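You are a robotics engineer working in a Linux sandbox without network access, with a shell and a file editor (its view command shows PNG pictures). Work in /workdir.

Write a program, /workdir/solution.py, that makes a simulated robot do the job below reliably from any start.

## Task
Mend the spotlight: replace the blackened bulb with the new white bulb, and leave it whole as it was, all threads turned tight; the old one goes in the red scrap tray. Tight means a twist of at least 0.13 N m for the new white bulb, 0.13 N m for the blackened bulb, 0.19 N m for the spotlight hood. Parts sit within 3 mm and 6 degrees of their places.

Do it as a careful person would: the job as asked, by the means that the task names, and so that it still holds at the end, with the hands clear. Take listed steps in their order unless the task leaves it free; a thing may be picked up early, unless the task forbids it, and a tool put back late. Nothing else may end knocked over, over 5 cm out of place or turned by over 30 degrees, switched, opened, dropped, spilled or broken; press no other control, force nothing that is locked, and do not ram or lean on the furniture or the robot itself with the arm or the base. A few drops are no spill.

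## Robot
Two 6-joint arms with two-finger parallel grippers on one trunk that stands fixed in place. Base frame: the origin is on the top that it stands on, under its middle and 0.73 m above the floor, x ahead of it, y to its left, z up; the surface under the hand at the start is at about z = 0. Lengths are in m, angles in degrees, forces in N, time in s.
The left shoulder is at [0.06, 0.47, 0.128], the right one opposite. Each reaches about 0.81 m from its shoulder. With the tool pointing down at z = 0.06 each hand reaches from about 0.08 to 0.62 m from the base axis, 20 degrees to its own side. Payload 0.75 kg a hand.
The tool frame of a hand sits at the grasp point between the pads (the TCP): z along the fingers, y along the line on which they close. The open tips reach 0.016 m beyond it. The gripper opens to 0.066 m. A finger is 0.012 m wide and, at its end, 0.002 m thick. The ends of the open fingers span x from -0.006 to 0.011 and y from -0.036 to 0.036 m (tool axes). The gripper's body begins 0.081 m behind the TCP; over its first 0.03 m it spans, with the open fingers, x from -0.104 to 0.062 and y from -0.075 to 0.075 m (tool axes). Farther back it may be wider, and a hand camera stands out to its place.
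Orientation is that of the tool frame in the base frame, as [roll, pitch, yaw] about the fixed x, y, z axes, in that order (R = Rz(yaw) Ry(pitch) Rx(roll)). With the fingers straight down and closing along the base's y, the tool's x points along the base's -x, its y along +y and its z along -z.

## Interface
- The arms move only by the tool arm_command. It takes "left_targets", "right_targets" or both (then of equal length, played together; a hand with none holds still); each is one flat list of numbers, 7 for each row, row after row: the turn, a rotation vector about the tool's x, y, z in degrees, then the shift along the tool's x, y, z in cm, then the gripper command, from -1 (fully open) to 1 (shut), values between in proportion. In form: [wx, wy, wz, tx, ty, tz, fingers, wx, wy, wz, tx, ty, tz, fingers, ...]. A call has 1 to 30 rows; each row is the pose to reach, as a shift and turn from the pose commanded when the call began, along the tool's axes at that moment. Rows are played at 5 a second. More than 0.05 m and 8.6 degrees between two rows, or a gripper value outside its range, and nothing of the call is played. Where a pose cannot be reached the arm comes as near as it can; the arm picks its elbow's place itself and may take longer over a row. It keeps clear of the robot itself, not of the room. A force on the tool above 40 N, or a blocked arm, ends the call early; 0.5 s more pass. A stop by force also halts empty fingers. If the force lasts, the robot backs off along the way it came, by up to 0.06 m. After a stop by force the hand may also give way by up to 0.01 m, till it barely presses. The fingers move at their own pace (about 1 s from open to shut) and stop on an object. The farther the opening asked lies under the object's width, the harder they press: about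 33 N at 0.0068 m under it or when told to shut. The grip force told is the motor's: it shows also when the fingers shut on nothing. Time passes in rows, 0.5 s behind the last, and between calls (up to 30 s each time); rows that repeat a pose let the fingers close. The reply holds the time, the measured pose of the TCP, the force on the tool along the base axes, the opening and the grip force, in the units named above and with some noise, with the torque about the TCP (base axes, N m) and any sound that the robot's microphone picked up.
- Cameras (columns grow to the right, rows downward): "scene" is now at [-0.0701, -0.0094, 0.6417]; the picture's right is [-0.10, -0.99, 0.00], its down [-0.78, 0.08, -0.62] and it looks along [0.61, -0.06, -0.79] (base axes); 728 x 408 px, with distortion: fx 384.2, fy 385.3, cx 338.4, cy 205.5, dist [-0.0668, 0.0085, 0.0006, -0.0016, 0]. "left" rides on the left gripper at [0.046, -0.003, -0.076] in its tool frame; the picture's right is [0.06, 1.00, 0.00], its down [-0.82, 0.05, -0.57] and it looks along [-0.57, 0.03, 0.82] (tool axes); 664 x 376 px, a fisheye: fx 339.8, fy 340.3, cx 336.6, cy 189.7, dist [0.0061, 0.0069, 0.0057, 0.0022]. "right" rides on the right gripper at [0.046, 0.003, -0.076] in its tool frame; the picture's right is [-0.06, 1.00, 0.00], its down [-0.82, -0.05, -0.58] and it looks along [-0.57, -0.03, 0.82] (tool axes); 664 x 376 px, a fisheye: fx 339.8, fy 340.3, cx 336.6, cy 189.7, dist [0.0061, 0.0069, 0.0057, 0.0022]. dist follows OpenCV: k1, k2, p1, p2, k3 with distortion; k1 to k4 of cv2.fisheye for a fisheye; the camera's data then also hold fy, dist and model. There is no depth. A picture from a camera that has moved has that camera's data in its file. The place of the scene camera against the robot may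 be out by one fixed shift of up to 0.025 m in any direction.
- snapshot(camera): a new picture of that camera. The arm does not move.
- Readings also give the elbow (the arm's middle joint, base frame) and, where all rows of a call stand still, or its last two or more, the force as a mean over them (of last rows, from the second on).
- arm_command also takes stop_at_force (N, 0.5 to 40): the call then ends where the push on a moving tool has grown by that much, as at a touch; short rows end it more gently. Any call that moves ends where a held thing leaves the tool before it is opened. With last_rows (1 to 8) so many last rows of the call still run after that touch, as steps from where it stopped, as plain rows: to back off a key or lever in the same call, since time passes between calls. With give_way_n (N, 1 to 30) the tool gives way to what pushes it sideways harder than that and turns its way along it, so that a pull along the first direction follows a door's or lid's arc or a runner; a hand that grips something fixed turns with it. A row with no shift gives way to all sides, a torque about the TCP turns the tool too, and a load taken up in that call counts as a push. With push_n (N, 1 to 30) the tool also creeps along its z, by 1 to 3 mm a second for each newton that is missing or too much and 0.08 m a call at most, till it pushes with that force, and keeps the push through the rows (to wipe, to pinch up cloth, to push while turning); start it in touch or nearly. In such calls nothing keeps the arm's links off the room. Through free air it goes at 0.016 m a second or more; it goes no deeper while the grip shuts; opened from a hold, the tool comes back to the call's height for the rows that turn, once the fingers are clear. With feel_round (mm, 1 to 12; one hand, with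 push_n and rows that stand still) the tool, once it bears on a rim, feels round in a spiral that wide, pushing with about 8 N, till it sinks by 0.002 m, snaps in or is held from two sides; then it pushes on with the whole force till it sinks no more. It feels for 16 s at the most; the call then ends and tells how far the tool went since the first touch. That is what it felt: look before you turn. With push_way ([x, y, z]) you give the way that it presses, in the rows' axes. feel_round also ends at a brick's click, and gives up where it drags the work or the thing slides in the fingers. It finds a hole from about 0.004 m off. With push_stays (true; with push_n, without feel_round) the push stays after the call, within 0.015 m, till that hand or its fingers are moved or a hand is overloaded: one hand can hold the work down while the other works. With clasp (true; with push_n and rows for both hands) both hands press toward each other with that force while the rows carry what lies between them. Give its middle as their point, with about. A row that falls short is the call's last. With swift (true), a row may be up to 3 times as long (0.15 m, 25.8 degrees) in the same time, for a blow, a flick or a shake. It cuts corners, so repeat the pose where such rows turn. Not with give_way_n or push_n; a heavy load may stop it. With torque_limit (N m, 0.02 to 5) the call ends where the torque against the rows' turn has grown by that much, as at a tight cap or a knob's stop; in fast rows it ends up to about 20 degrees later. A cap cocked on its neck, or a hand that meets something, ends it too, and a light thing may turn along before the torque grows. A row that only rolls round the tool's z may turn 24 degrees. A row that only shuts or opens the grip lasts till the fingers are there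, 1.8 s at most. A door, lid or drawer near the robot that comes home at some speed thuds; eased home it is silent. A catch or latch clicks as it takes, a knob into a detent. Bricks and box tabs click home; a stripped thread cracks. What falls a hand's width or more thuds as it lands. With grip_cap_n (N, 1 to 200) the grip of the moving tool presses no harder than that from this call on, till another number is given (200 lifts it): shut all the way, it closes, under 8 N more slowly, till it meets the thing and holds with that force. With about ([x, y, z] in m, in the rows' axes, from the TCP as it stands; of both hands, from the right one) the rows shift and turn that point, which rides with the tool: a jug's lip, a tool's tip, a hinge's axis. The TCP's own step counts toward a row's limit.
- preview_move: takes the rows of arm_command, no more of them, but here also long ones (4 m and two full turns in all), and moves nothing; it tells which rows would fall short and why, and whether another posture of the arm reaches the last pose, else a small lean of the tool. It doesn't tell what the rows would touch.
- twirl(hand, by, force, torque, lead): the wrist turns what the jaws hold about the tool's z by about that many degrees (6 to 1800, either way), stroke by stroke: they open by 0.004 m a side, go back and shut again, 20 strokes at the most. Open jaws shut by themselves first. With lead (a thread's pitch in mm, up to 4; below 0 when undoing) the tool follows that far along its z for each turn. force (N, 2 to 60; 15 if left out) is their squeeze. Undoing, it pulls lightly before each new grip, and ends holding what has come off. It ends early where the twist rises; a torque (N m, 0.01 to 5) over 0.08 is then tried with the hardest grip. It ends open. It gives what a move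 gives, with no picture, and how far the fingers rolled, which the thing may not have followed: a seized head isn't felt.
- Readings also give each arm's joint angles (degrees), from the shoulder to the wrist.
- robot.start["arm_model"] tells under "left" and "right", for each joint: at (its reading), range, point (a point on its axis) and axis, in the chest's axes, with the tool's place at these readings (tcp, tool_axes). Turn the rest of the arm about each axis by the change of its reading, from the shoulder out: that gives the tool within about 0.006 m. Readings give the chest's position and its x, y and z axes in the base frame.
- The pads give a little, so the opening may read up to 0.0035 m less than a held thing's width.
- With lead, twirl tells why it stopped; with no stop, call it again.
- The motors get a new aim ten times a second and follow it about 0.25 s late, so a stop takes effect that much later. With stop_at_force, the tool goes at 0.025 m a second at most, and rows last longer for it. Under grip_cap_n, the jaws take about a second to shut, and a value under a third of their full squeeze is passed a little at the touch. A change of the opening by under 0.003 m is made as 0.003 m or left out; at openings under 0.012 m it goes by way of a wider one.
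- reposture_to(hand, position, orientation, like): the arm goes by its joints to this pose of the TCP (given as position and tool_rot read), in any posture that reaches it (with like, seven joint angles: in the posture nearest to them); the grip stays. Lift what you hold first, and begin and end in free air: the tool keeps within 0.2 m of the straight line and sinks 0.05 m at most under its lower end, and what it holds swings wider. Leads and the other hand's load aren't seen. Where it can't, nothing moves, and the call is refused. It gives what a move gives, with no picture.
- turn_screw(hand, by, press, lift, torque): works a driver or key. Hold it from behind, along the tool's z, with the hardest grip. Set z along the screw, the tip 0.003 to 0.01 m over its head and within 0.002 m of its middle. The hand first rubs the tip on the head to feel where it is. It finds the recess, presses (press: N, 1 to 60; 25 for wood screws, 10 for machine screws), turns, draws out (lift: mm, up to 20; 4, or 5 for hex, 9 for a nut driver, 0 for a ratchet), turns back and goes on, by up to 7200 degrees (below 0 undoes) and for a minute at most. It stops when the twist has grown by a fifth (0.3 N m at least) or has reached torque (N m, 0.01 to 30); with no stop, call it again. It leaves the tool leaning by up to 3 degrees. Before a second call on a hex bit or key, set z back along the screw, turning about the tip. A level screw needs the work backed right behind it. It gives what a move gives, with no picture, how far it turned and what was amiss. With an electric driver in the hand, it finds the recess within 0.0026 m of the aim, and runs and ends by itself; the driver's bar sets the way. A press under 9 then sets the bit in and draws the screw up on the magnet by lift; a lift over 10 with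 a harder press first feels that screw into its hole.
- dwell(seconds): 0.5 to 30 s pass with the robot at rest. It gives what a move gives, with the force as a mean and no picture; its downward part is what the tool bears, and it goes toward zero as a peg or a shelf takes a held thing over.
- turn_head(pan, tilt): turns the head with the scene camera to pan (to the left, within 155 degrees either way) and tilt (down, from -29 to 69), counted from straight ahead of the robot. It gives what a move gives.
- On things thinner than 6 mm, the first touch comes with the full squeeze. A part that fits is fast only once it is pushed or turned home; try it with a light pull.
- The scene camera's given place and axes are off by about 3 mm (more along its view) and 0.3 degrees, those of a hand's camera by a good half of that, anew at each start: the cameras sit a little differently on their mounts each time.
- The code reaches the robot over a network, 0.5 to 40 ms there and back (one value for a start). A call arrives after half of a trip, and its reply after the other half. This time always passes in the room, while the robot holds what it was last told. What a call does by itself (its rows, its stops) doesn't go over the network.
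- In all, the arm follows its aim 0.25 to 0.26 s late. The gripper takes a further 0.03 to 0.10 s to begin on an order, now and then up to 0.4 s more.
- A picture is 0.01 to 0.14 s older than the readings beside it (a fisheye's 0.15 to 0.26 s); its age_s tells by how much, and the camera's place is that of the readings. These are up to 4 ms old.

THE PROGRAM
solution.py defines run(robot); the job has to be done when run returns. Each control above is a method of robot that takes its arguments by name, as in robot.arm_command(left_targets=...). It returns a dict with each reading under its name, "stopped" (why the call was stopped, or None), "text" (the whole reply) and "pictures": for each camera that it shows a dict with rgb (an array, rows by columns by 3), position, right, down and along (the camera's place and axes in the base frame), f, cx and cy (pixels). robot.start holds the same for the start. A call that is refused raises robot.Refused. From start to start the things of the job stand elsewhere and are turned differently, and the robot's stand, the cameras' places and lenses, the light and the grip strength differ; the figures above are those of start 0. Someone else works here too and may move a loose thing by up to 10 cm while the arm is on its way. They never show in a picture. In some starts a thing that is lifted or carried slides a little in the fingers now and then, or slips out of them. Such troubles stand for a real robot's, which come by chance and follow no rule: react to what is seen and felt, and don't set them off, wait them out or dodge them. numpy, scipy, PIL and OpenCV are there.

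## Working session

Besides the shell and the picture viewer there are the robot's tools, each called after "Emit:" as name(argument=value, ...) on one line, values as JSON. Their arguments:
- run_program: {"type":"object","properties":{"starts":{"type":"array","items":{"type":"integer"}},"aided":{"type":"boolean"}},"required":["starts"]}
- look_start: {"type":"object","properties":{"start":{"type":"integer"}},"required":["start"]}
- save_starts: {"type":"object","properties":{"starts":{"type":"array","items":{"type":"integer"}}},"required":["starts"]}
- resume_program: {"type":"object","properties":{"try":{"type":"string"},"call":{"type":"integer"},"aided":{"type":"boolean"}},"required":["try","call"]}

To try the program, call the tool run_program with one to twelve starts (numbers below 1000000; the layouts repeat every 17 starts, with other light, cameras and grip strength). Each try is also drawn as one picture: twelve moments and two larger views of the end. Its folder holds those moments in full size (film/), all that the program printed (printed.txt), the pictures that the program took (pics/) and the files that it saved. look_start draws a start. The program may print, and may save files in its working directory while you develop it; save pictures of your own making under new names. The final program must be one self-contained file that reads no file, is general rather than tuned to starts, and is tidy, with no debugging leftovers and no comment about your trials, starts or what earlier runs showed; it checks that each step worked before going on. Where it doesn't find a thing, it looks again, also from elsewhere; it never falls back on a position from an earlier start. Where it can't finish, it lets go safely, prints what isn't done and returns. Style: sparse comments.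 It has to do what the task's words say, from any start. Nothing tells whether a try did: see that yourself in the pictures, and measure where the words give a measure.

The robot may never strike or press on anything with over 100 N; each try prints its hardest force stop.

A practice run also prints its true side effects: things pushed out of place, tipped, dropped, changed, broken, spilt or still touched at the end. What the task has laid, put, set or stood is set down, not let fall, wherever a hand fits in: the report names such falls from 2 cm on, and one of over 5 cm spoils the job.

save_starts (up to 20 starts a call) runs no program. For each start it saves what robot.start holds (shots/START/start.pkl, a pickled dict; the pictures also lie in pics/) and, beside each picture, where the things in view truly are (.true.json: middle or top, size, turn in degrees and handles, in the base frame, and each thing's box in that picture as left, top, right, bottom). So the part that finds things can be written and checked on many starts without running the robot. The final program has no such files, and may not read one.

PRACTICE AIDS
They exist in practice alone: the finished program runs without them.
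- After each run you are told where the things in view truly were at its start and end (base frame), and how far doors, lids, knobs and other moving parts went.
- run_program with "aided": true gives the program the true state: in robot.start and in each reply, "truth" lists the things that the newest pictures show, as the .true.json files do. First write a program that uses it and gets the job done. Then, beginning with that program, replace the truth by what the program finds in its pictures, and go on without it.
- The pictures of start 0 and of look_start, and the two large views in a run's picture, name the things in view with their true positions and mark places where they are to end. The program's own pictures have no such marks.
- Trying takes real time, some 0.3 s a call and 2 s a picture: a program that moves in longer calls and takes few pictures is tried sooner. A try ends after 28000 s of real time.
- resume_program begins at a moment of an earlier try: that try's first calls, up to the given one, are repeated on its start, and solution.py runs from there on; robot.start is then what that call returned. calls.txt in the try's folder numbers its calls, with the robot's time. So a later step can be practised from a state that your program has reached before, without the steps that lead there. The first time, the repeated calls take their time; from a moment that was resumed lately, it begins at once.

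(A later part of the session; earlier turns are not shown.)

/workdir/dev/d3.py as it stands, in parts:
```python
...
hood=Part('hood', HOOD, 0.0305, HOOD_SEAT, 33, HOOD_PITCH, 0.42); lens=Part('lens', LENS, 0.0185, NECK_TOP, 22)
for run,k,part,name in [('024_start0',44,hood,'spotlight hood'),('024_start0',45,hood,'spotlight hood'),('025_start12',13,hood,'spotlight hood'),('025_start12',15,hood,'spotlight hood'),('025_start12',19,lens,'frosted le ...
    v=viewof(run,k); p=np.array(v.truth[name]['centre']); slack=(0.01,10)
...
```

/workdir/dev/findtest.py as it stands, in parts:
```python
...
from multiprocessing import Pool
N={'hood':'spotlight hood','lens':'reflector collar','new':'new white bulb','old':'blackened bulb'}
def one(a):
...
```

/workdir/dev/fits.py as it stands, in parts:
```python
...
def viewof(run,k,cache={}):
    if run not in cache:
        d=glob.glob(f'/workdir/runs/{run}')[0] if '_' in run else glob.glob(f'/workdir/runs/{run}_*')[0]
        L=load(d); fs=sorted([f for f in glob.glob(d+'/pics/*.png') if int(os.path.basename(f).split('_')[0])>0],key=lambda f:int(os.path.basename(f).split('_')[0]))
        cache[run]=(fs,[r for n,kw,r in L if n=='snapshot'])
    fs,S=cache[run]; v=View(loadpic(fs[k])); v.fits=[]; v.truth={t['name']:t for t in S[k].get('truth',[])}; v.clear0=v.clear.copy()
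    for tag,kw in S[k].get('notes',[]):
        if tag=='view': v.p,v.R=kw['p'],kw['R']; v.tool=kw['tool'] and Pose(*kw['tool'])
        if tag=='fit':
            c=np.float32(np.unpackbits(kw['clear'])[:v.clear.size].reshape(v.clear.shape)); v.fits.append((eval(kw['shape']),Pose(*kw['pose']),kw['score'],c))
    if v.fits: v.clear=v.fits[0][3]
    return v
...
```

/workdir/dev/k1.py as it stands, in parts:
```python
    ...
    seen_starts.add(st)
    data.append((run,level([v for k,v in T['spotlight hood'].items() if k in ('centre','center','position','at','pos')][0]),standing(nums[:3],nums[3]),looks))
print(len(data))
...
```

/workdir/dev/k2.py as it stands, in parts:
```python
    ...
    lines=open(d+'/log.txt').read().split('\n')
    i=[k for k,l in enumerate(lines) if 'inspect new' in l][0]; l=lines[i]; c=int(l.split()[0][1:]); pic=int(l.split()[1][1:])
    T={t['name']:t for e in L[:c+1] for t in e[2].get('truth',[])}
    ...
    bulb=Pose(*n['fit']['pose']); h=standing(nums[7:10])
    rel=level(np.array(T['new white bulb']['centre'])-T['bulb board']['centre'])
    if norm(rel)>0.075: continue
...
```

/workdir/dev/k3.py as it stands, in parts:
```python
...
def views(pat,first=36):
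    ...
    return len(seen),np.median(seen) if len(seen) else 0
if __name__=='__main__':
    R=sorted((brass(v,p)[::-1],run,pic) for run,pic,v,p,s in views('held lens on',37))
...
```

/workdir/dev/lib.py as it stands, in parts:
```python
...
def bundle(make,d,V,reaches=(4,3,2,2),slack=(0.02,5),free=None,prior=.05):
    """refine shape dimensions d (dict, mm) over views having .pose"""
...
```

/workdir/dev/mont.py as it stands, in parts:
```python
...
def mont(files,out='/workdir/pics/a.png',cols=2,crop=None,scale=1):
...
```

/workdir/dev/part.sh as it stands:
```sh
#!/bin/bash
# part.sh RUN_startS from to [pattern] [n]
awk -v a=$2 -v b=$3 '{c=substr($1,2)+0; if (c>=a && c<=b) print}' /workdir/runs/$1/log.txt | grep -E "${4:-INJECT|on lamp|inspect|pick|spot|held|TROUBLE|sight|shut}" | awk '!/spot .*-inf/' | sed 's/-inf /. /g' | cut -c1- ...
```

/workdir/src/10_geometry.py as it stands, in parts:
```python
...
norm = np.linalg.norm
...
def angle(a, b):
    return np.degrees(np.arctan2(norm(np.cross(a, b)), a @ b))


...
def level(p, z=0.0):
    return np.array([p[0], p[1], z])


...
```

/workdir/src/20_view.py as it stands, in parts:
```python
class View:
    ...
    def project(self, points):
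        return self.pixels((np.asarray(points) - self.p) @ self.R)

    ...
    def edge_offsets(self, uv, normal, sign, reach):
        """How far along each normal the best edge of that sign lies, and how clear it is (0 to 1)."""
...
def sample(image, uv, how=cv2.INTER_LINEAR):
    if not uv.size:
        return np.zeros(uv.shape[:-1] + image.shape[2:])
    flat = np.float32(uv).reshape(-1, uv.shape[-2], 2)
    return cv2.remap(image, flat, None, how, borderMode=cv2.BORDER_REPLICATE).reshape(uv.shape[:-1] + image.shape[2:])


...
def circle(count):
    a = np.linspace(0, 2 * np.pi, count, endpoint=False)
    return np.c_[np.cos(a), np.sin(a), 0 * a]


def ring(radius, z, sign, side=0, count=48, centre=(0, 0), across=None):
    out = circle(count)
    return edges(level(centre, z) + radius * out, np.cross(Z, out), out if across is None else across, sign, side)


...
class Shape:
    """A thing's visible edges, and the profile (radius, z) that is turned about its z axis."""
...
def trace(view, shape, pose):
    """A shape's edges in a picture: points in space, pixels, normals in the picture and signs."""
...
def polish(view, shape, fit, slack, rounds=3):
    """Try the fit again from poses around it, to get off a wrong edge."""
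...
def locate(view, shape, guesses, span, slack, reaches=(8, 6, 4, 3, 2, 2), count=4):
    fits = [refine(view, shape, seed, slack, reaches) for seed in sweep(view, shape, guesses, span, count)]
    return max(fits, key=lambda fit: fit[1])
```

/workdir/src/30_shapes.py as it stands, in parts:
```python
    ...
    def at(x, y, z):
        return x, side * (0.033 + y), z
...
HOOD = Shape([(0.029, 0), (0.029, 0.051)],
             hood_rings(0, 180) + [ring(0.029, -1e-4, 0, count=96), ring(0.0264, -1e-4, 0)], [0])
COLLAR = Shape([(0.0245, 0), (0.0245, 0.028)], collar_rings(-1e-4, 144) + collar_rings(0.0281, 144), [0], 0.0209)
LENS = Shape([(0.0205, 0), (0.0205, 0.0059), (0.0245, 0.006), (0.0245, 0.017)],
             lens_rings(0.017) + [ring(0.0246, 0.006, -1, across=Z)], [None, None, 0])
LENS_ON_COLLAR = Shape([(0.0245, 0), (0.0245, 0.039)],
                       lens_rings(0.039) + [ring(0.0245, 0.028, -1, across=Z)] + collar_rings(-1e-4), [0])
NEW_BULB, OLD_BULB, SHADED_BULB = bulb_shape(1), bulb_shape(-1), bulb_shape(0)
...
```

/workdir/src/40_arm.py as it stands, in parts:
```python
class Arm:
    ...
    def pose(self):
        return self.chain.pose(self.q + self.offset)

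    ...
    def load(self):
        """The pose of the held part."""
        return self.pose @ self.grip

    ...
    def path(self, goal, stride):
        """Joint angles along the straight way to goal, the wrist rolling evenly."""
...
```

```bash
cd /workdir; for s in 411 413 415; do echo == $s; dev/part.sh 046_start$s 110 600 "INJECT|inspect|pick|held|TROUBLE|sight|shut" 36 | cut -c1-120; done; echo == 419; dev/part.sh 046_start419 110 600 "INJECT|inspect|pick|held|TROUBLE|sight|shut" 34 | cut -c1-120
```

```text
== 411
c110 p15 t150 shut lens on its collar 0.0477 [-2.8 -3.8  0.2] [ 0.942 -0.063 -0.836]
c113 p15 t155 INJECT drop True [-0.015 -0.009  0.172] 10.08
c116 p15 t160 TROUBLE take off the lens and collar drop set_aside:1437 fetch:1402 take_off:1306 _losing_lift:1650
c131 p18 t186 inspect lens on its collar 0.4222 [ 0.18  -0.168  0.027] -85.62 10.29
c136 p19 t191 inspect lens on its collar 0.6772 [ 0.185 -0.163  0.003] -148.4 9.801
c141 p20 t196 inspect lens on its collar 0.2158 [ 0.257 -0.102  0.027] 47.32 3.589
c146 p21 t200 inspect lens on its collar 0.2289 [ 0.253 -0.105  0.031] -142 4.182
c155 p23 t221 inspect lens on its collar 0.6454 [ 0.184 -0.163  0.004] -161.2 2.926
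c160 p24 t226 inspect lens on its collar 0.6694 [ 0.184 -0.164  0.005] 11.29 3.967
c165 p25 t231 inspect lens on its collar 0.2132 [ 0.258 -0.108  0.028] -53.82 10.01
c170 p26 t236 inspect lens on its collar 0.2285 [ 0.237 -0.119  0.044] -162.2 11.7
c176 p27 t248 inspect lens on its collar 0.1634 [0.191 0.113 0.029] 54.81 13.2
c181 p28 t253 inspect lens on its collar 0.1806 [0.193 0.112 0.035] -39.96 17.63
c186 p29 t258 inspect lens on its collar 0.1225 [0.143 0.182 0.03 ] 109.4 14.54
c191 p30 t263 inspect lens on its collar 0.1637 [0.135 0.189 0.014] -73.05 19.59
c197 p31 t272 inspect lens on its collar 0.1931 [0.222 0.515 0.049] -179.7 5.39
c197 p31 t272 TROUBLE take off the lens and collar the lens has come off its collar set_aside:1435 find:1113 part_optics
c211 p34 t296 inspect lens 0.6997 [ 0.184 -0.164  0.026] -145.1 1.363
c216 p35 t302 inspect collar 0.4811 [ 0.179 -0.167  0.027] -98.43 8.982
c221 p36 t307 inspect collar 0.5839 [ 0.175 -0.171  0.03 ] -138.6 27.26
c227 p37 t320 inspect collar 0.5549 [0.351 0.038 0.039] 77.96 95.54
c232 p38 t326 inspect collar 0.5985 [0.356 0.036 0.041] 77.86 94.16
c232 p38 t326 pick collar right 0 [-inf]
c232 p38 t326 pick collar left -38 [. . -1.208 -0.7179 -0.6503 -3.29 -3.069 . . . . . -4.637 -4.588 . . . . . -3.906 . .
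c237 p39 t336 sight collar 0.1513 [363.3  -1.1  31.6] [ 14.1  -5.7 -11.4] 99.34
c237 p39 t336 TROUBLE take off the lens and collar the collar is not where it was set_aside:1437 fetch:1405 pick_up:1368
c253 p42 t368 inspect collar 0.6151 [ 0.18  -0.167  0.013] -138.2 33.09
c258 p43 t373 inspect collar 0.5523 [ 0.175 -0.171  0.033] -151.3 14.34
c267 p45 t402 inspect collar 0.5823 [ 0.234 -0.236  0.016] 100.8 91.97
c267 p45 t402 pick collar right 0 [-inf]
c267 p45 t402 pick collar right ends [. . . . . . . . . . . . . . . . . . . . . . . . . . -4.294 -4.067]
c272 p46 t409 sight collar 0.5213 [ 247.6 -261.    25.2] [ 7.9  6.7 -0.3] 97.09
c276 p47 t414 sight collar 0.4962 [ 247.1 -260.    29.8] [-0.4  1.   4.7] 106.3
c279 p47 t418 shut collar 0 [1.  1.4 0.1] [0.  1.2 0.7]
c280 p47 t420 TROUBLE take off the lens and collar the fingers missed the collar set_aside:1437 fetch:1405 pick_up:1368 
c295 p50 t444 inspect collar 0.6039 [ 0.185 -0.166  0.014] -99.78 15.01
== 413
c110 p13 t151 inspect hood 0.7525 [ 0.111 -0.13   0.032] 115 0.2726
c121 p15 t164 shut lens on its collar 0.0478 [-1.9 -1.6 -0.1] [-0.1  0.3  1.3]
c124 p15 t168 INJECT drop True [-0.042 -0.042  0.173] 11.8
c127 p15 t172 TROUBLE take off the lens and collar drop set_aside:1437 fetch:1402 take_off:1306 _losing_lift:1650
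c142 p18 t198 inspect lens on its collar 0.3118 [ 0.19  -0.102  0.02 ] -120.1 8.968
c147 p19 t202 inspect lens on its collar 0.3165 [ 0.189 -0.102  0.022] -39.55 13.95
c152 p20 t207 inspect lens on its collar 0.156 [ 0.189 -0.033  0.031] -118.1 3.075
c157 p21 t212 inspect lens on its collar 0.2415 [ 0.19  -0.049  0.021] -55.38 8.267
c167 p23 t236 inspect lens on its collar 0.3262 [ 0.187 -0.106  0.032] -13.1 5.202
c172 p24 t241 inspect lens on its collar 0.6438 [ 0.192 -0.099  0.014] -114.3 17.49
c177 p25 t246 inspect lens on its collar 0.157 [ 0.182 -0.045  0.03 ] 76.44 8.825
c182 p26 t251 inspect lens on its collar 0.2537 [ 0.19  -0.049  0.022] -23.89 18.57
c190 p27 t266 inspect lens on its collar 0.1351 [0.241 0.051 0.028] 84.47 10.74
c195 p28 t271 inspect lens on its collar 0.1502 [0.24  0.043 0.018] -130.6 5.888
c201 p29 t284 inspect lens on its collar 0.1306 [ 0.182 -0.236  0.03 ] -143.5 1.489
c206 p30 t289 inspect lens on its collar 0.1465 [ 0.182 -0.233  0.035] 132 17.61
c206 p30 t289 TROUBLE take off the lens and collar the lens has come off its collar set_aside:1435 find:1113 part_optics
c221 p33 t317 inspect lens 0.6202 [ 0.186 -0.104  0.036] -145 20.09
c226 p34 t323 inspect collar 0.5219 [ 0.185 -0.045  0.036] 173.9 16.34
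c231 p35 t329 inspect collar 0.4843 [ 0.188 -0.039  0.013] -109 25.51
c242 p37 t369 inspect collar 0.5353 [ 0.185 -0.046  0.036] 173.8 16.34
c247 p38 t374 inspect collar 0.4865 [ 0.189 -0.038  0.011] -106.5 26.64
c252 p39 t380 inspect collar 0.5666 [ 0.199 -0.291  0.023] -70.01 91.87
c257 p40 t385 inspect collar 0.5621 [ 0.194 -0.261  0.033] 20.28 81.04
c262 p41 t392 inspect collar 0.4519 [ 0.329 -0.115  0.031] -97.56 102
c267 p42 t397 inspect collar 0.5534 [ 0.315 -0.113  0.04 ] -96.55 99.02
c267 p42 t397 pick collar right 0 [-inf]
c267 p42 t397 pick collar right -90 [. . . . . . . . . . . . . . . . . . . -3.475 -3.304 . . . . . -4.086 -4.326]
c272 p43 t405 sight collar 0.5553 [ 197.9 -259.3   20.6] [10.1  1.7 -4.8] 101.3
c276 p43 t410 TROUBLE take off the lens and collar the right arm was stopped: stopped in row 9 (right hand): the force o
c284 p44 t424 pick collar right 0 [-inf]
c284 p44 t424 pick collar right ends [. . . . . . . . . . . . . . . . . . . . . . . . . . -4.218 -inf]
c288 p45 t430 sight collar 0.5244 [ 196.2 -257.7   11.9] [-1.6  1.6 -8.6] 95.68
c292 p46 t435 sight collar 0.4934 [ 195.9 -257.3    3.1] [-0.3  0.4 -8.9] 87.6
c294 p46 t437 TROUBLE take off the lens and collar the right arm was stopped: stopped in row 1 (right hand): the force o
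c302 p47 t448 pick collar right 0 [-inf]
== 415
c113 p15 t168 shut lens on its collar 0.0476 [ 0.8 -1.9 -1.6] [-0.126  0.463  0.147]
c116 p15 t172 INJECT drop True [ 0.05  -0.005  0.17 ] 4.031
c119 p15 t177 TROUBLE take off the lens and collar drop set_aside:1437 fetch:1402 take_off:1306 _losing_lift:1650
c135 p18 t210 inspect lens on its collar 0.5657 [0.248 0.003 0.012] -39.5 15.36
c140 p19 t215 inspect lens on its collar 0.5707 [0.249 0.004 0.012] -39.96 15.54
c149 p21 t237 inspect lens on its collar 0.3515 [0.253 0.004 0.006] 143.3 10.02
c154 p22 t241 inspect lens on its collar 0.3461 [0.255 0.002 0.016] 159.2 8.535
c159 p23 t247 inspect lens on its collar 0.1837 [0.214 0.137 0.033] 70.71 9.814
c164 p24 t252 inspect lens on its collar 0.1641 [0.224 0.135 0.036] 145.2 6.762
c170 p25 t263 inspect lens on its collar 0.5728 [0.248 0.002 0.013] -38.61 16.63
c175 p26 t268 inspect lens on its collar 0.6053 [0.248 0.004 0.012] -39.8 15
c181 p27 t281 inspect lens on its collar 0.5056 [0.252 0.004 0.011] -38.05 14.76
c186 p28 t286 inspect lens on its collar 0.583 [0.252 0.003 0.01 ] -39.6 14.76
c192 p29 t299 inspect lens on its collar 0.2717 [ 0.215 -0.022  0.025] -34.08 14.54
c197 p30 t304 inspect lens on its collar 0.1931 [ 0.217 -0.021  0.018] -51.11 11.52
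c197 p30 t304 TROUBLE take off the lens and collar the lens has come off its collar set_aside:1435 find:1113 part_optics
c215 p34 t347 inspect lens 0.7089 [0.257 0.001 0.032] -38.42 14.78
c221 p35 t361 inspect collar 0.5984 [ 0.205 -0.047  0.023] -91.19 90.22
c221 p35 t361 pick collar left 0 [-inf]
c221 p35 t361 pick collar right -90 [. . . . . -3.211 -3.675 . . . . . -4.096 -4.163 . . . . . -4.039 -3.208 . . . . . -
c226 p36 t369 sight collar 0.5386 [205.3 -14.3  23.3] [ 0.2  0.8 -1.3] 91.76
c230 p37 t373 sight collar 0.592 [205.5 -14.4  23.7] [ 0.15  -0.112  0.428] 91.18
c231 p37 t375 shut collar 0.0454 [-0.8 -0.3  4.7] [-1.7  1.1 -2.3]
c233 p37 t379 TROUBLE take off the lens and collar there is no room to put the collar down set_aside:1437 put_down:1389 
c240 p38 t392 TROUBLE take off the lens and collar there is no room to put the collar down set_aside:1437 put_down:1389 
c250 p40 t413 held collar 0.6962 [-1.  -0.2 -2.8] 1.733 0.4293 0.6962
c265 p41 t432 inspect collar 0.7633 [ 0.302 -0.455  0.022] 60.48 88.43
c265 p41 t432 pick collar left 0 [-inf]
c265 p41 t432 pick collar right 52 [. . . . . . . . . . . . . . . . -0.9861 0.3075 0.2736 -2.041 -2.085 . -4.008 . . . -
c270 p42 t441 sight collar 0.5778 [ 285.3 -485.7   22.2] [-0.8 -3.3 -2.3] 90.52
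c274 p43 t445 sight collar 0.5187 [ 284.7 -485.2   23.9] [-0.6  0.5  1.7] 90.81
c279 p43 t450 shut collar 0.0472 [0.8 0.  2.4] [ 1.4 -0.3 -1.2]
c281 p43 t454 TROUBLE take off the lens and collar there is no room to put the collar down set_aside:1437 put_down:1389 
c287 p44 t464 TROUBLE take off the lens and collar there is no room to put the collar down set_aside:1437 put_down:1389 
c296 p46 t481 held collar 0.7133 [ 1.1 -0.3 -1. ] 0.5029 0.7133 0.7273
c311 p47 t497 inspect collar 0.6193 [ 0.275 -0.459  0.019] 179.7 91.51
== 419
c114 p15 t163 shut lens on its collar 0.0477 [-0.1  1.9  0.8] [0.5 0.6 2.6]
c117 p15 t168 INJECT drop True [0.017 0.005 0.172] 10.17
c120 p15 t172 TROUBLE take off the lens and collar drop set_aside:1437 fetch:1402 take_off:1306 _losing_lift:1650
c136 p18 t200 inspect lens on its collar 0.2308 [0.149 0.1   0.033] -15.6 7.711
c141 p19 t205 inspect lens on its collar 0.2671 [0.149 0.1   0.031] 141.3 18.7
c150 p21 t227 inspect lens on its collar 0.1934 [0.251 0.096 0.031] -64.39 9.444
c155 p22 t231 inspect lens on its collar 0.2039 [0.252 0.093 0.035] -68.87 15.19
c161 p23 t244 inspect lens on its collar 0.1914 [ 0.286 -0.008  0.037] -36.8 5.271
c166 p24 t248 inspect lens on its collar 0.2342 [ 0.286 -0.007  0.031] 11.35 21.35
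c172 p25 t262 inspect lens on its collar 0.3763 [ 0.159  0.085 -0.002] 128.6 25.35
c177 p26 t267 inspect lens on its collar 0.2656 [0.149 0.101 0.033] 91.83 10.27
c182 p27 t272 inspect lens on its collar 0.1812 [0.127 0.06  0.05 ] -34.36 28.37
c187 p28 t277 inspect lens on its collar 0.1338 [0.112 0.054 0.027] -129.6 9.385
c195 p29 t293 inspect lens on its collar 0.174 [ 0.132 -0.009  0.044] 136.3 17
c200 p30 t299 inspect lens on its collar 0.1205 [ 0.144 -0.039  0.027] -89.1 13.88
c200 p30 t299 TROUBLE take off the lens and collar the lens has come off its collar set_aside:1435 find:1113 part_optics
c216 p33 t329 inspect lens 0.3953 [0.156 0.092 0.02 ] 97.73 16.78
c221 p34 t334 inspect lens 0.3485 [0.154 0.088 0.009] 157.2 8.82
c230 p36 t356 inspect lens 0.4034 [0.152 0.091 0.02 ] 138.5 19.03
c235 p37 t361 inspect lens 0.3161 [0.16  0.095 0.032] -4.744 10.27
c241 p38 t374 inspect lens 0.1533 [ 0.293 -0.011  0.033] -76.09 9.093
c246 p39 t379 inspect lens 0.1564 [0.29  0.006 0.041] 26.92 12.05
c252 p40 t392 inspect lens 0.1772 [0.254 0.082 0.03 ] -129 3.465
c257 p41 t396 inspect lens 0.1996 [0.255 0.075 0.034] -87.02 23.84
c257 p41 t396 TROUBLE take off the lens and collar the lens is not in sight set_aside:1435 find:1116
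c272 p44 t422 inspect lens 0.3741 [0.16  0.089 0.021] 41.89 13.52
c277 p45 t427 inspect lens 0.3801 [0.155 0.09  0.008] 109.1 14.38
c286 p47 t447 inspect lens 0.1435 [0.286 0.013 0.028] 123.1 10.36
c291 p48 t451 inspect lens 0.1651 [ 0.295 -0.01   0.038] -22.56 9.986
c297 p49 t464 inspect lens 0.4231 [0.157 0.092 0.021] 88.57 11.72
c302 p50 t468 inspect lens 0.3194 [0.156 0.091 0.018] 70.06 5.584
c307 p51 t473 inspect lens 0.1965 [0.251 0.097 0.036] 22.86 7.342
c312 p52 t478 inspect lens 0.1706 [0.255 0.084 0.029] -108.5 2.853
c318 p53 t488 inspect lens 0.1976 [ 0.21  -0.174  0.018] 93.51 18.81
```

```bash
cd /workdir/dev && python fits.py 046_start411:20 36 38 45 046_start413:34 35 39 046_start419:33 35 046_start415:35 41 43 cols=3 scale=.8
```

```text
(no output)
```

View /workdir/pics/a.png

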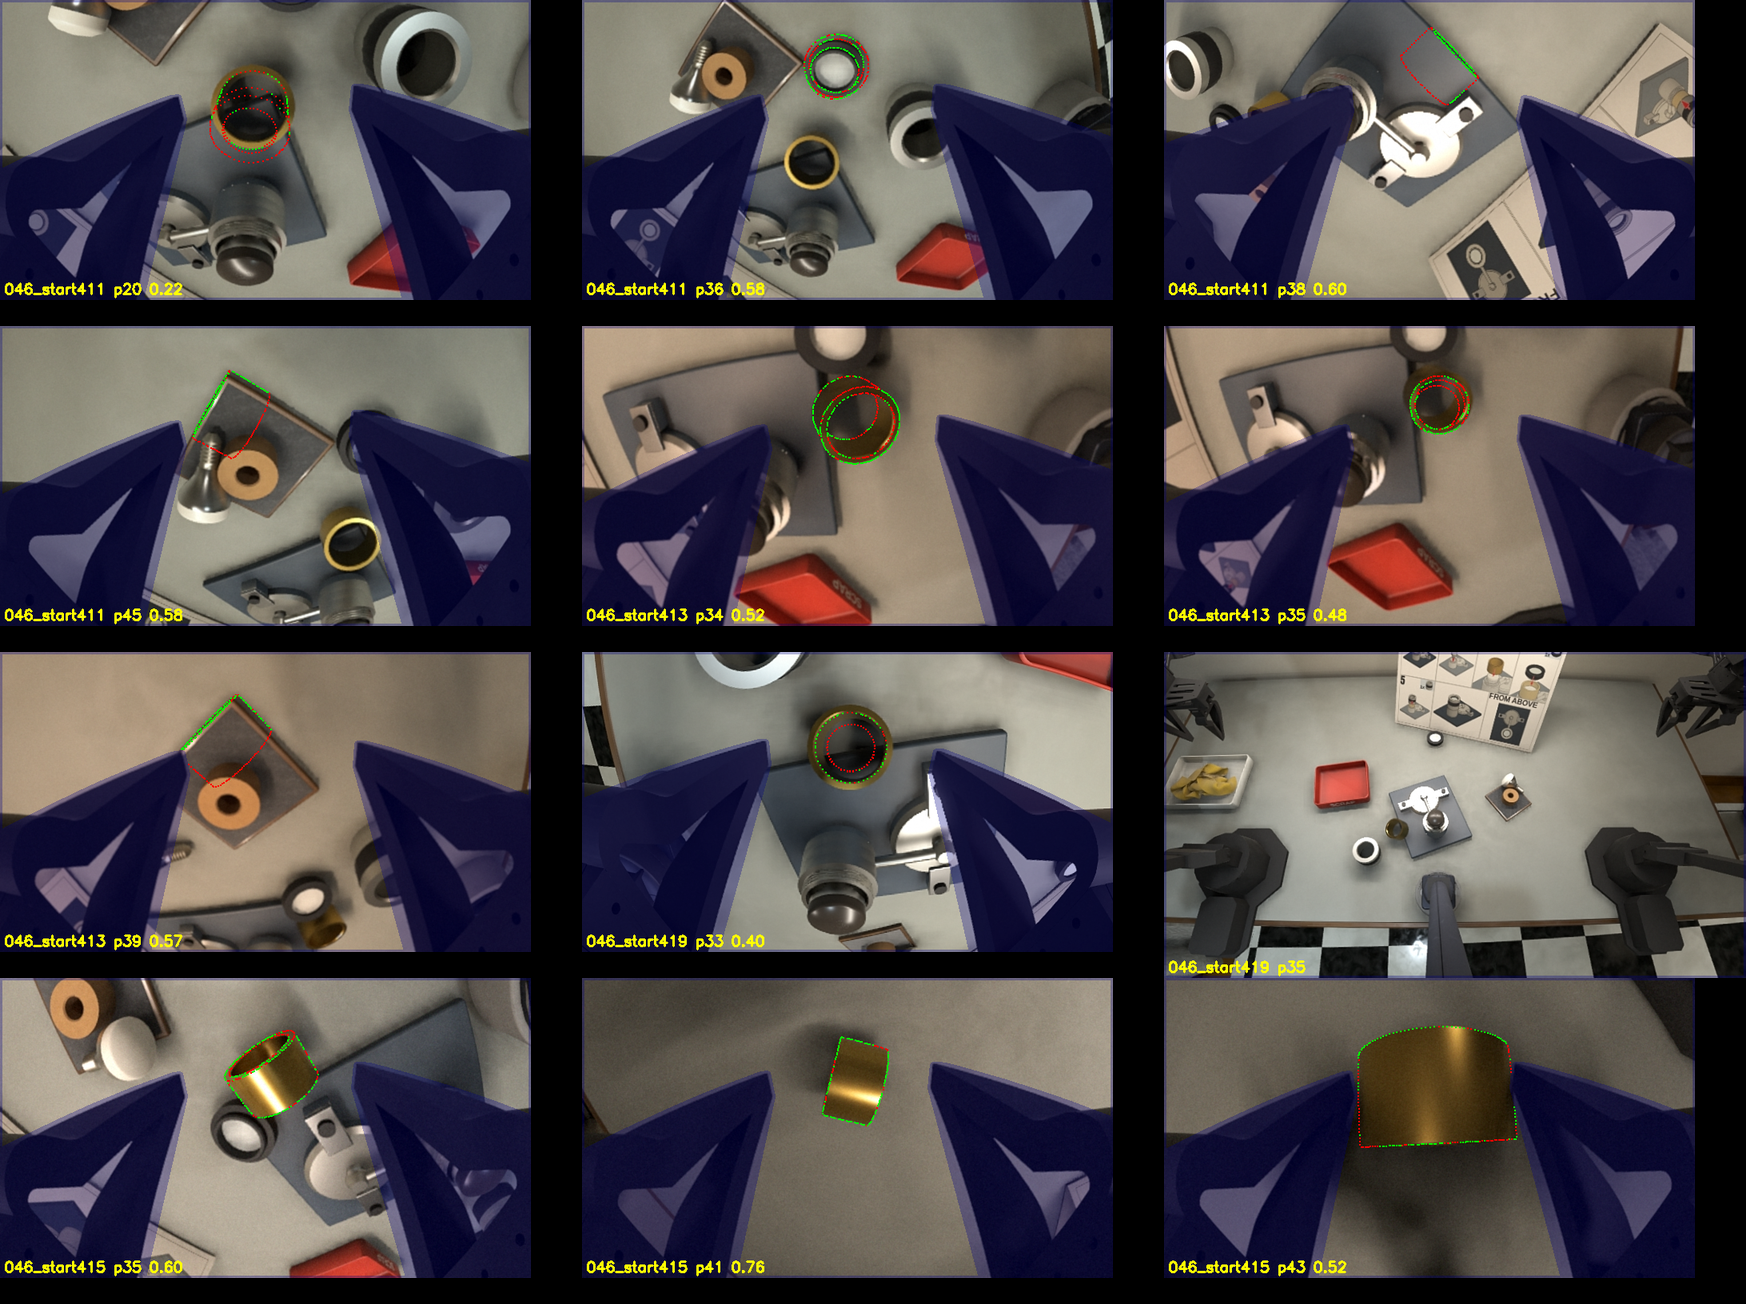

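```bash
cd /workdir/dev; ./part.sh 046_start419 200 232 "candidate|inspect" 14; cat > m4.py <<'E'
from k3 import *
import fits
def halves(v,shape,pose):
    _,uv,n,sg=trace(v,shape,pose); keep=sample(v.clear,uv)>.5; uv,n,sg=uv[keep],n[keep],sg[keep]
    o,c=v.edge_offsets(uv,n,sg,2); a=c*np.exp(-.5*o**2)
    return min(a[(uv-uv.mean(0))@w>0].mean() for w in circle(12)[:,:2])
if __name__=='__main__':
  for pat,shape,name in (('inspect collar',COLLAR,'reflector collar'),('inspect lens 0',LENS,'frosted lens'),('inspect hood',HOOD,'spotlight hood'),('inspect new',NEW_BULB,'new white bulb'),('inspect lens on',LENS_ON_COLLAR,'frosted lens')):
    T=[];F=[]
    for run,pic,v,p,s in views(pat,37):
        if s<0.45: continue
        S=[r for n,kw,r in load(run) if n=='snapshot']; t={x['name']:x for x in S[pic].get('truth',[])}
        if not t: continue
        ok=name in t and norm(level(np.array(t[name]['middle'])-p.at(Z*shape.height/2)))<0.015
        (T if ok else F).append((round(float(halves(v,shape,p)),2),round(float(s),2),int(angle(p.axis,Z)),f'{run[:3]}_{run[9:]}:{pic}'))
    print(pat,len(T),len(F)); print('  true ',sorted(T)[:7]); print('  false',sorted(F)[::-1][:12])
E
python m4.py; python - <<'E'
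import sys; sys.path.insert(0,'/workdir/dev')
from fits import *
out=[]
for run,k in (('046_start411',34),('046_start411',35),('046_start411',23),('046_start415',34),('046_start415',21),('046_start413',33)):
    v=viewof(run,k); s,p,_,_=v.fits[0]; u,w=v.project(p.at(Z*s.height*0.8)).astype(int); w=max(w,55)
    out.append(cv2.resize(v.rgb[w-55:w+55,u-60:u+60],None,fx=4,fy=4,interpolation=cv2.INTER_CUBIC))
mont(out,cols=3,scale=1)
E
```

```text
c200 p30 t299 inspect lens on its collar 0.1205 [ 0.144 -0.039  0.027] -89.1 13.88
c212 p32 t322 candidate 0.2876 [0.155 0.093 0.013]
c212 p32 t322 candidate 0.2172 [0.093 0.159 0.013]
c212 p32 t322 candidate 0.2327 [ 0.302 -0.199  0.013]
c216 p33 t329 inspect lens 0.3953 [0.156 0.092 0.02 ] 97.73 16.78
c221 p34 t334 inspect lens 0.3485 [0.154 0.088 0.009] 157.2 8.82
c226 p35 t342 candidate 0.8206 [0.442 0.001 0.015]
c226 p35 t342 candidate 0.2999 [ 0.258 -0.022  0.013]
c226 p35 t342 candidate 0.293 [0.155 0.092 0.013]
c226 p35 t342 candidate 0.2986 [ 0.02  -0.021  0.013]
c230 p36 t356 inspect lens 0.4034 [0.152 0.091 0.02 ] 138.5 19.03Traceback (most recent call last):
  File "/workdir/dev/m4.py", line 14, in <module>
    ok=name in t and norm(level(np.array(t[name]['middle'])-p.at(Z*shape.height/2)))<0.015
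                                         ~~~~~~~^^^^^^^^^^
KeyError: 'middle'
```

View /workdir/pics/a.png

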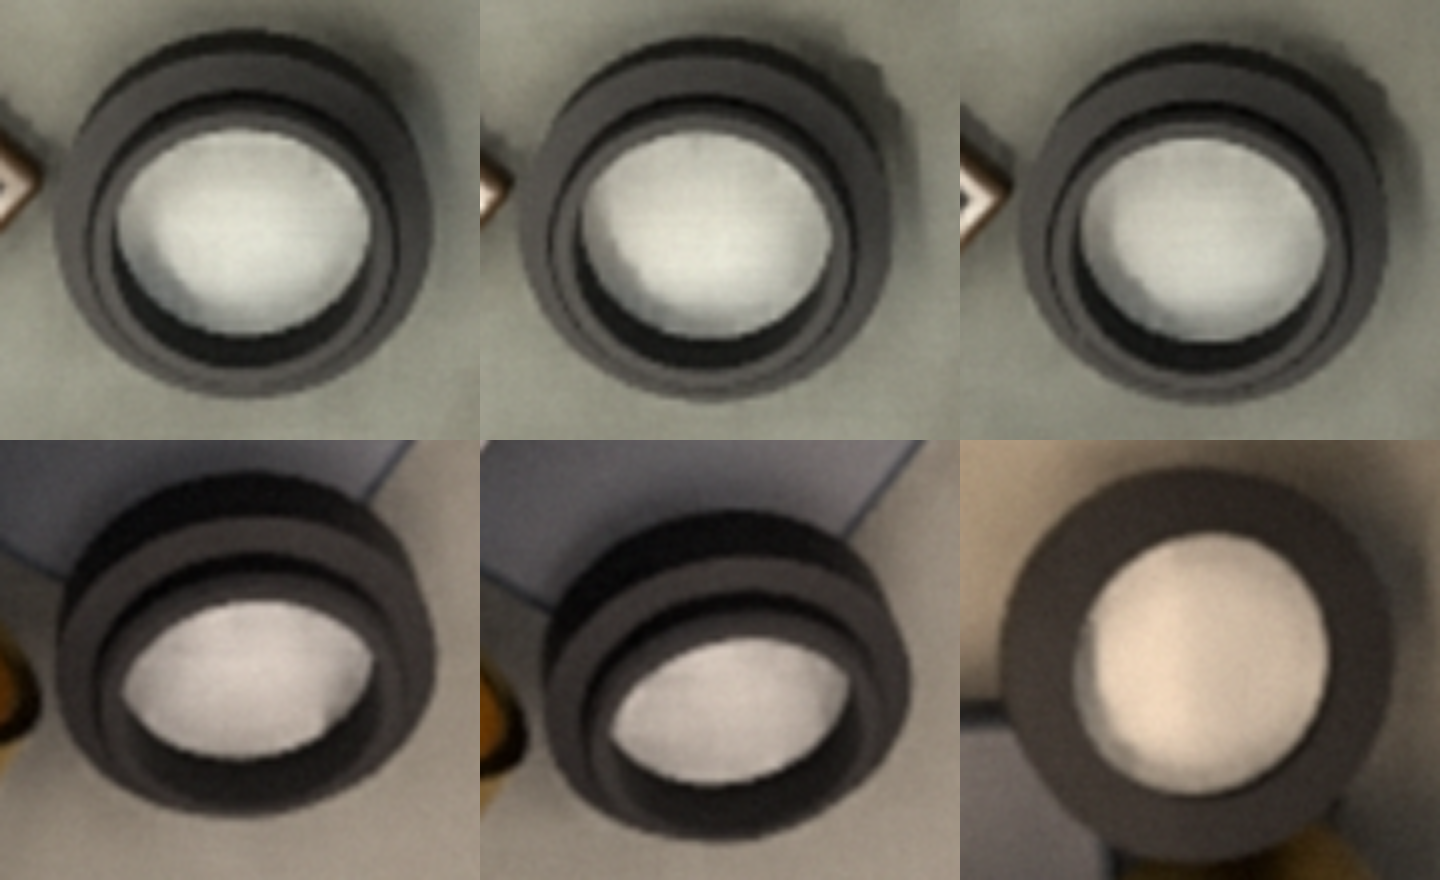

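```bash
cd /workdir/dev && python - <<'E'
from lib import *
S=[r for n,kw,r in load('046_start411') if n=='snapshot']; print([ {k:v for k,v in t.items()} for t in S[34]['truth'] if 'lens' in t['name']])
E
cat > m5.py <<'E'
from fits import *
V=[]
for run,k in (('046_start411',34),('046_start411',35),('046_start411',36),('046_start411',23),('046_start411',24),('046_start411',18),('046_start411',19),('046_start415',34),('046_start415',21),('046_start415',18),('046_start415',19),('046_start415',25),('046_start415',27)):
    v=viewof(run,k); p=viewof(run,34).fits[0][1]; v.pose=p; v.name=f'{run}:{k}'; V.append(v)
def make(d):
    ri,rs,zg,zf=d['ri'],d['rs'],d['zg'],d['zf']
    return Shape([(0.0245,0),(0.0245,zf),(rs,zf+1e-4),(rs,0.017)],[ring(ri,0.017,-1,1),ring(ri,0.017,1,-1),ring(ri,zg,-1,-1),ring(rs,0.017,-1),ring(rs,zf+2e-4,1,1),ring(0.0245,zf,1,-1),ring(0.0245,zf,-1,1),ring(0.0246,0,-1,across=Z)],[0,None,None])
if __name__=='__main__':
    d0=dict(ri=17,rs=20.5,zg=8,zf=11)
    for v in V:
        S=make({k:x/1000 for k,x in d0.items()}); v.pose=polish(v,S,locate(v,S,[v.pose],0.015,(0.01,10),count=12),(0.01,10))[0]
    d=bundle(make,d0,V,(3,3,2,2,2))
    S=make({k:x/1000 for k,x in d.items()})
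    for v in V: print(v.name,'%.2f'%v.sc,(1000*v.pose.p).round(1),'%.1f'%angle(v.pose.axis,Z))
E
python m5.py
```

```text
[{'name': 'frosted lens', 'centre': [0.186, -0.175, 0.009], 'size': [0.049, 0.049, 0.017], 'yaw': -2.0, 'tilt': 180, 'foot_top_z': [0.0, 0.017]}]
{'ri': ((16.43), 0.03), 'rs': ((18.94), 0.04), 'zg': ((7.14), 0.13), 'zf': ((10.56), 0.1)} res 0.25 share [0.57 0.64 0.76]
046_start411:34 0.78 [ 184.4 -163.4    0.6] 0.5
046_start411:35 0.79 [ 184.5 -163.4    0.2] 0.5
046_start411:36 0.77 [ 184.2 -163.3    0.2] 0.7
046_start411:23 0.78 [ 184.4 -163.2    0.5] 0.7
046_start411:24 0.78 [ 184.1 -163.5    0.3] 0.7
046_start411:18 0.78 [ 184.1 -163.     0.2] 0.4
046_start411:19 0.76 [ 184.3 -163.4    0.3] 0.6
046_start415:34 0.67 [251.6   5.4   7.5] 14.7
046_start415:21 0.64 [251.7   4.9   7.3] 14.6
046_start415:18 0.68 [247.9   3.9   8.5] 15.6
046_start415:19 0.73 [248.    4.4   7.8] 15.1
046_start415:25 0.69 [247.6   3.4   8.8] 15.4
046_start415:27 0.57 [251.5   4.3   7.6] 14.4
```

```bash
cd /workdir/dev && python - <<'E'
import m5
from m5 import *
def make(d):
    ri,rs,rb,zg,zf=0.0165,d['rs'],d['rb'],d['zg'],0.011
    return Shape([(0.0245,0),(0.0245,zf),(rb,zf+1e-4),(rs,0.017)],[ring(ri,0.017,-1,1),ring(ri,0.017,1,-1),ring(ri,zg,-1,-1),ring(rs,0.017,-1,count=96),ring(rb,zf+2e-4,1,count=96),ring(0.0245,zf,1,-1),ring(0.0245,zf,-1,1),ring(0.0246,0,-1,across=Z)],[0,None,None])
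d0=dict(rs=19,rb=20.5,zg=7.2)
for v in V:
    S=make({k:x/1000 for k,x in d0.items()}); v.pose=polish(v,S,locate(v,S,[v.pose],0.015,(0.01,10),count=12),(0.01,10))[0]
d=bundle(make,d0,V,(3,3,2,2,2))
print([round(float(v.sc),2) for v in V])
E
sed -i "s/\['middle'\]/['centre']/" m4.py && python m4.py
```

```text
{'rs': ((18.66), 0.03), 'rb': ((19.83), 0.04), 'zg': ((7.3), 0.11)} res 0.25 share [0.57 0.64 0.84]
[0.85, 0.87, 0.84, 0.87, 0.84, 0.87, 0.85, 0.67, 0.64, 0.71, 0.75, 0.73, 0.57]
inspect collar 18 34
  true  [(0.22, 0.48, 26, '046_417:31'), (0.32, 0.51, 17, '046_413:54'), (0.37, 0.55, 16, '046_413:51'), (0.41, 0.5, 16, '046_413:50'), (0.41, 0.52, 16, '046_413:34'), (0.43, 0.54, 16, '046_413:37'), (0.47, 0.59, 0, '039_76:52')]
  false [(0.58, 0.64, 30, '046_411:69'), (0.56, 0.62, 33, '046_411:42'), (0.55, 0.58, 27, '046_411:36'), (0.53, 0.68, 9, '046_411:51'), (0.51, 0.55, 14, '046_411:43'), (0.49, 0.59, 27, '046_411:70'), (0.46, 0.6, 15, '046_411:50'), (0.44, 0.48, 8, '046_411:35'), (0.29, 0.62, 97, '046_411:55'), (0.29, 0.56, 81, '046_413:40'), (0.28, 0.54, 27, '044_210:50'), (0.26, 0.56, 99, '046_411:63')]
inspect lens 0 13 0
  true  [(0.56, 0.62, 20, '046_413:33'), (0.61, 0.69, 20, '045_261:52'), (0.62, 0.67, 27, '045_261:37'), (0.64, 0.7, 1, '046_411:34'), (0.65, 0.69, 24, '045_261:42'), (0.66, 0.71, 14, '046_415:34'), (0.69, 0.71, 23, '045_261:47')]
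  false []
inspect hood 68 16
  true  [(0.62, 0.73, 89, '046_409:18'), (0.63, 0.7, 0, '044_227:16'), (0.65, 0.72, 0, '045_406:65'), (0.65, 0.73, 0, '045_210:13'), (0.66, 0.72, 0, '046_414:13'), (0.67, 0.73, 0, '037_0:13'), (0.67, 0.73, 0, '044_316:18')]
  false [(0.79, 0.83, 0, '038_69:52'), (0.78, 0.82, 0, '037_52:13'), (0.77, 0.82, 0, '038_69:15'), (0.77, 0.81, 0, '038_74:60'), (0.74, 0.8, 1, '042_7022:13'), (0.74, 0.78, 0, '039_71:13'), (0.73, 0.77, 179, '038_74:14'), (0.72, 0.76, 0, '042_2017:13'), (0.7, 0.75, 179, '038_74:22'), (0.7, 0.73, 0, '039_74:13'), (0.69, 0.75, 0, '042_113:13'), (0.65, 0.73, 89, '038_74:26')]
inspect new 92 22
  true  [(0.4, 0.53, 84, '044_316:7'), (0.41, 0.56, 83, '044_227:7'), (0.43, 0.55, 82, '044_227:6'), (0.44, 0.54, 82, '044_244:7'), (0.44, 0.55, 84, '044_265:7'), (0.45, 0.57, 83, '044_316:6'), (0.46, 0.56, 84, '042_112:47')]
  false [(0.7, 0.74, 72, '039_71:6'), (0.67, 0.74, 57, '042_112:44'), (0.66, 0.75, 47, '042_112:45'), (0.59, 0.7, 72, '042_2017:37'), (0.58, 0.73, 72, '042_2017:40'), (0.57, 0.68, 72, '042_2017:28'), (0.56, 0.7, 72, '042_113:38'), (0.56, 0.68, 72, '042_113:41'), (0.55, 0.76, 24, '044_316:10'), (0.53, 0.69, 48, '044_265:10'), (0.52, 0.67, 83, '042_7022:6'), (0.52, 0.61, 82, '038_74:6')]
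inspect lens on 80 7
  true  [(0.4, 0.51, 14, '046_415:27'), (0.43, 0.57, 15, '046_415:19'), (0.44, 0.57, 15, '046_415:18'), (0.44, 0.6, 0, '046_417:22'), (0.45, 0.57, 16, '046_415:25'), (0.49, 0.58, 14, '046_415:28'), (0.49, 0.69, 22, '044_299:18')]
  false [(0.74, 0.84, 0, '042_7022:17'), (0.73, 0.83, 0, '038_69:19'), (0.72, 0.82, 0, '042_2017:17'), (0.7, 0.81, 0, '042_113:17'), (0.69, 0.8, 0, '037_52:17'), (0.68, 0.8, 0, '037_79:17'), (0.65, 0.79, 0, '039_71:21')]
```

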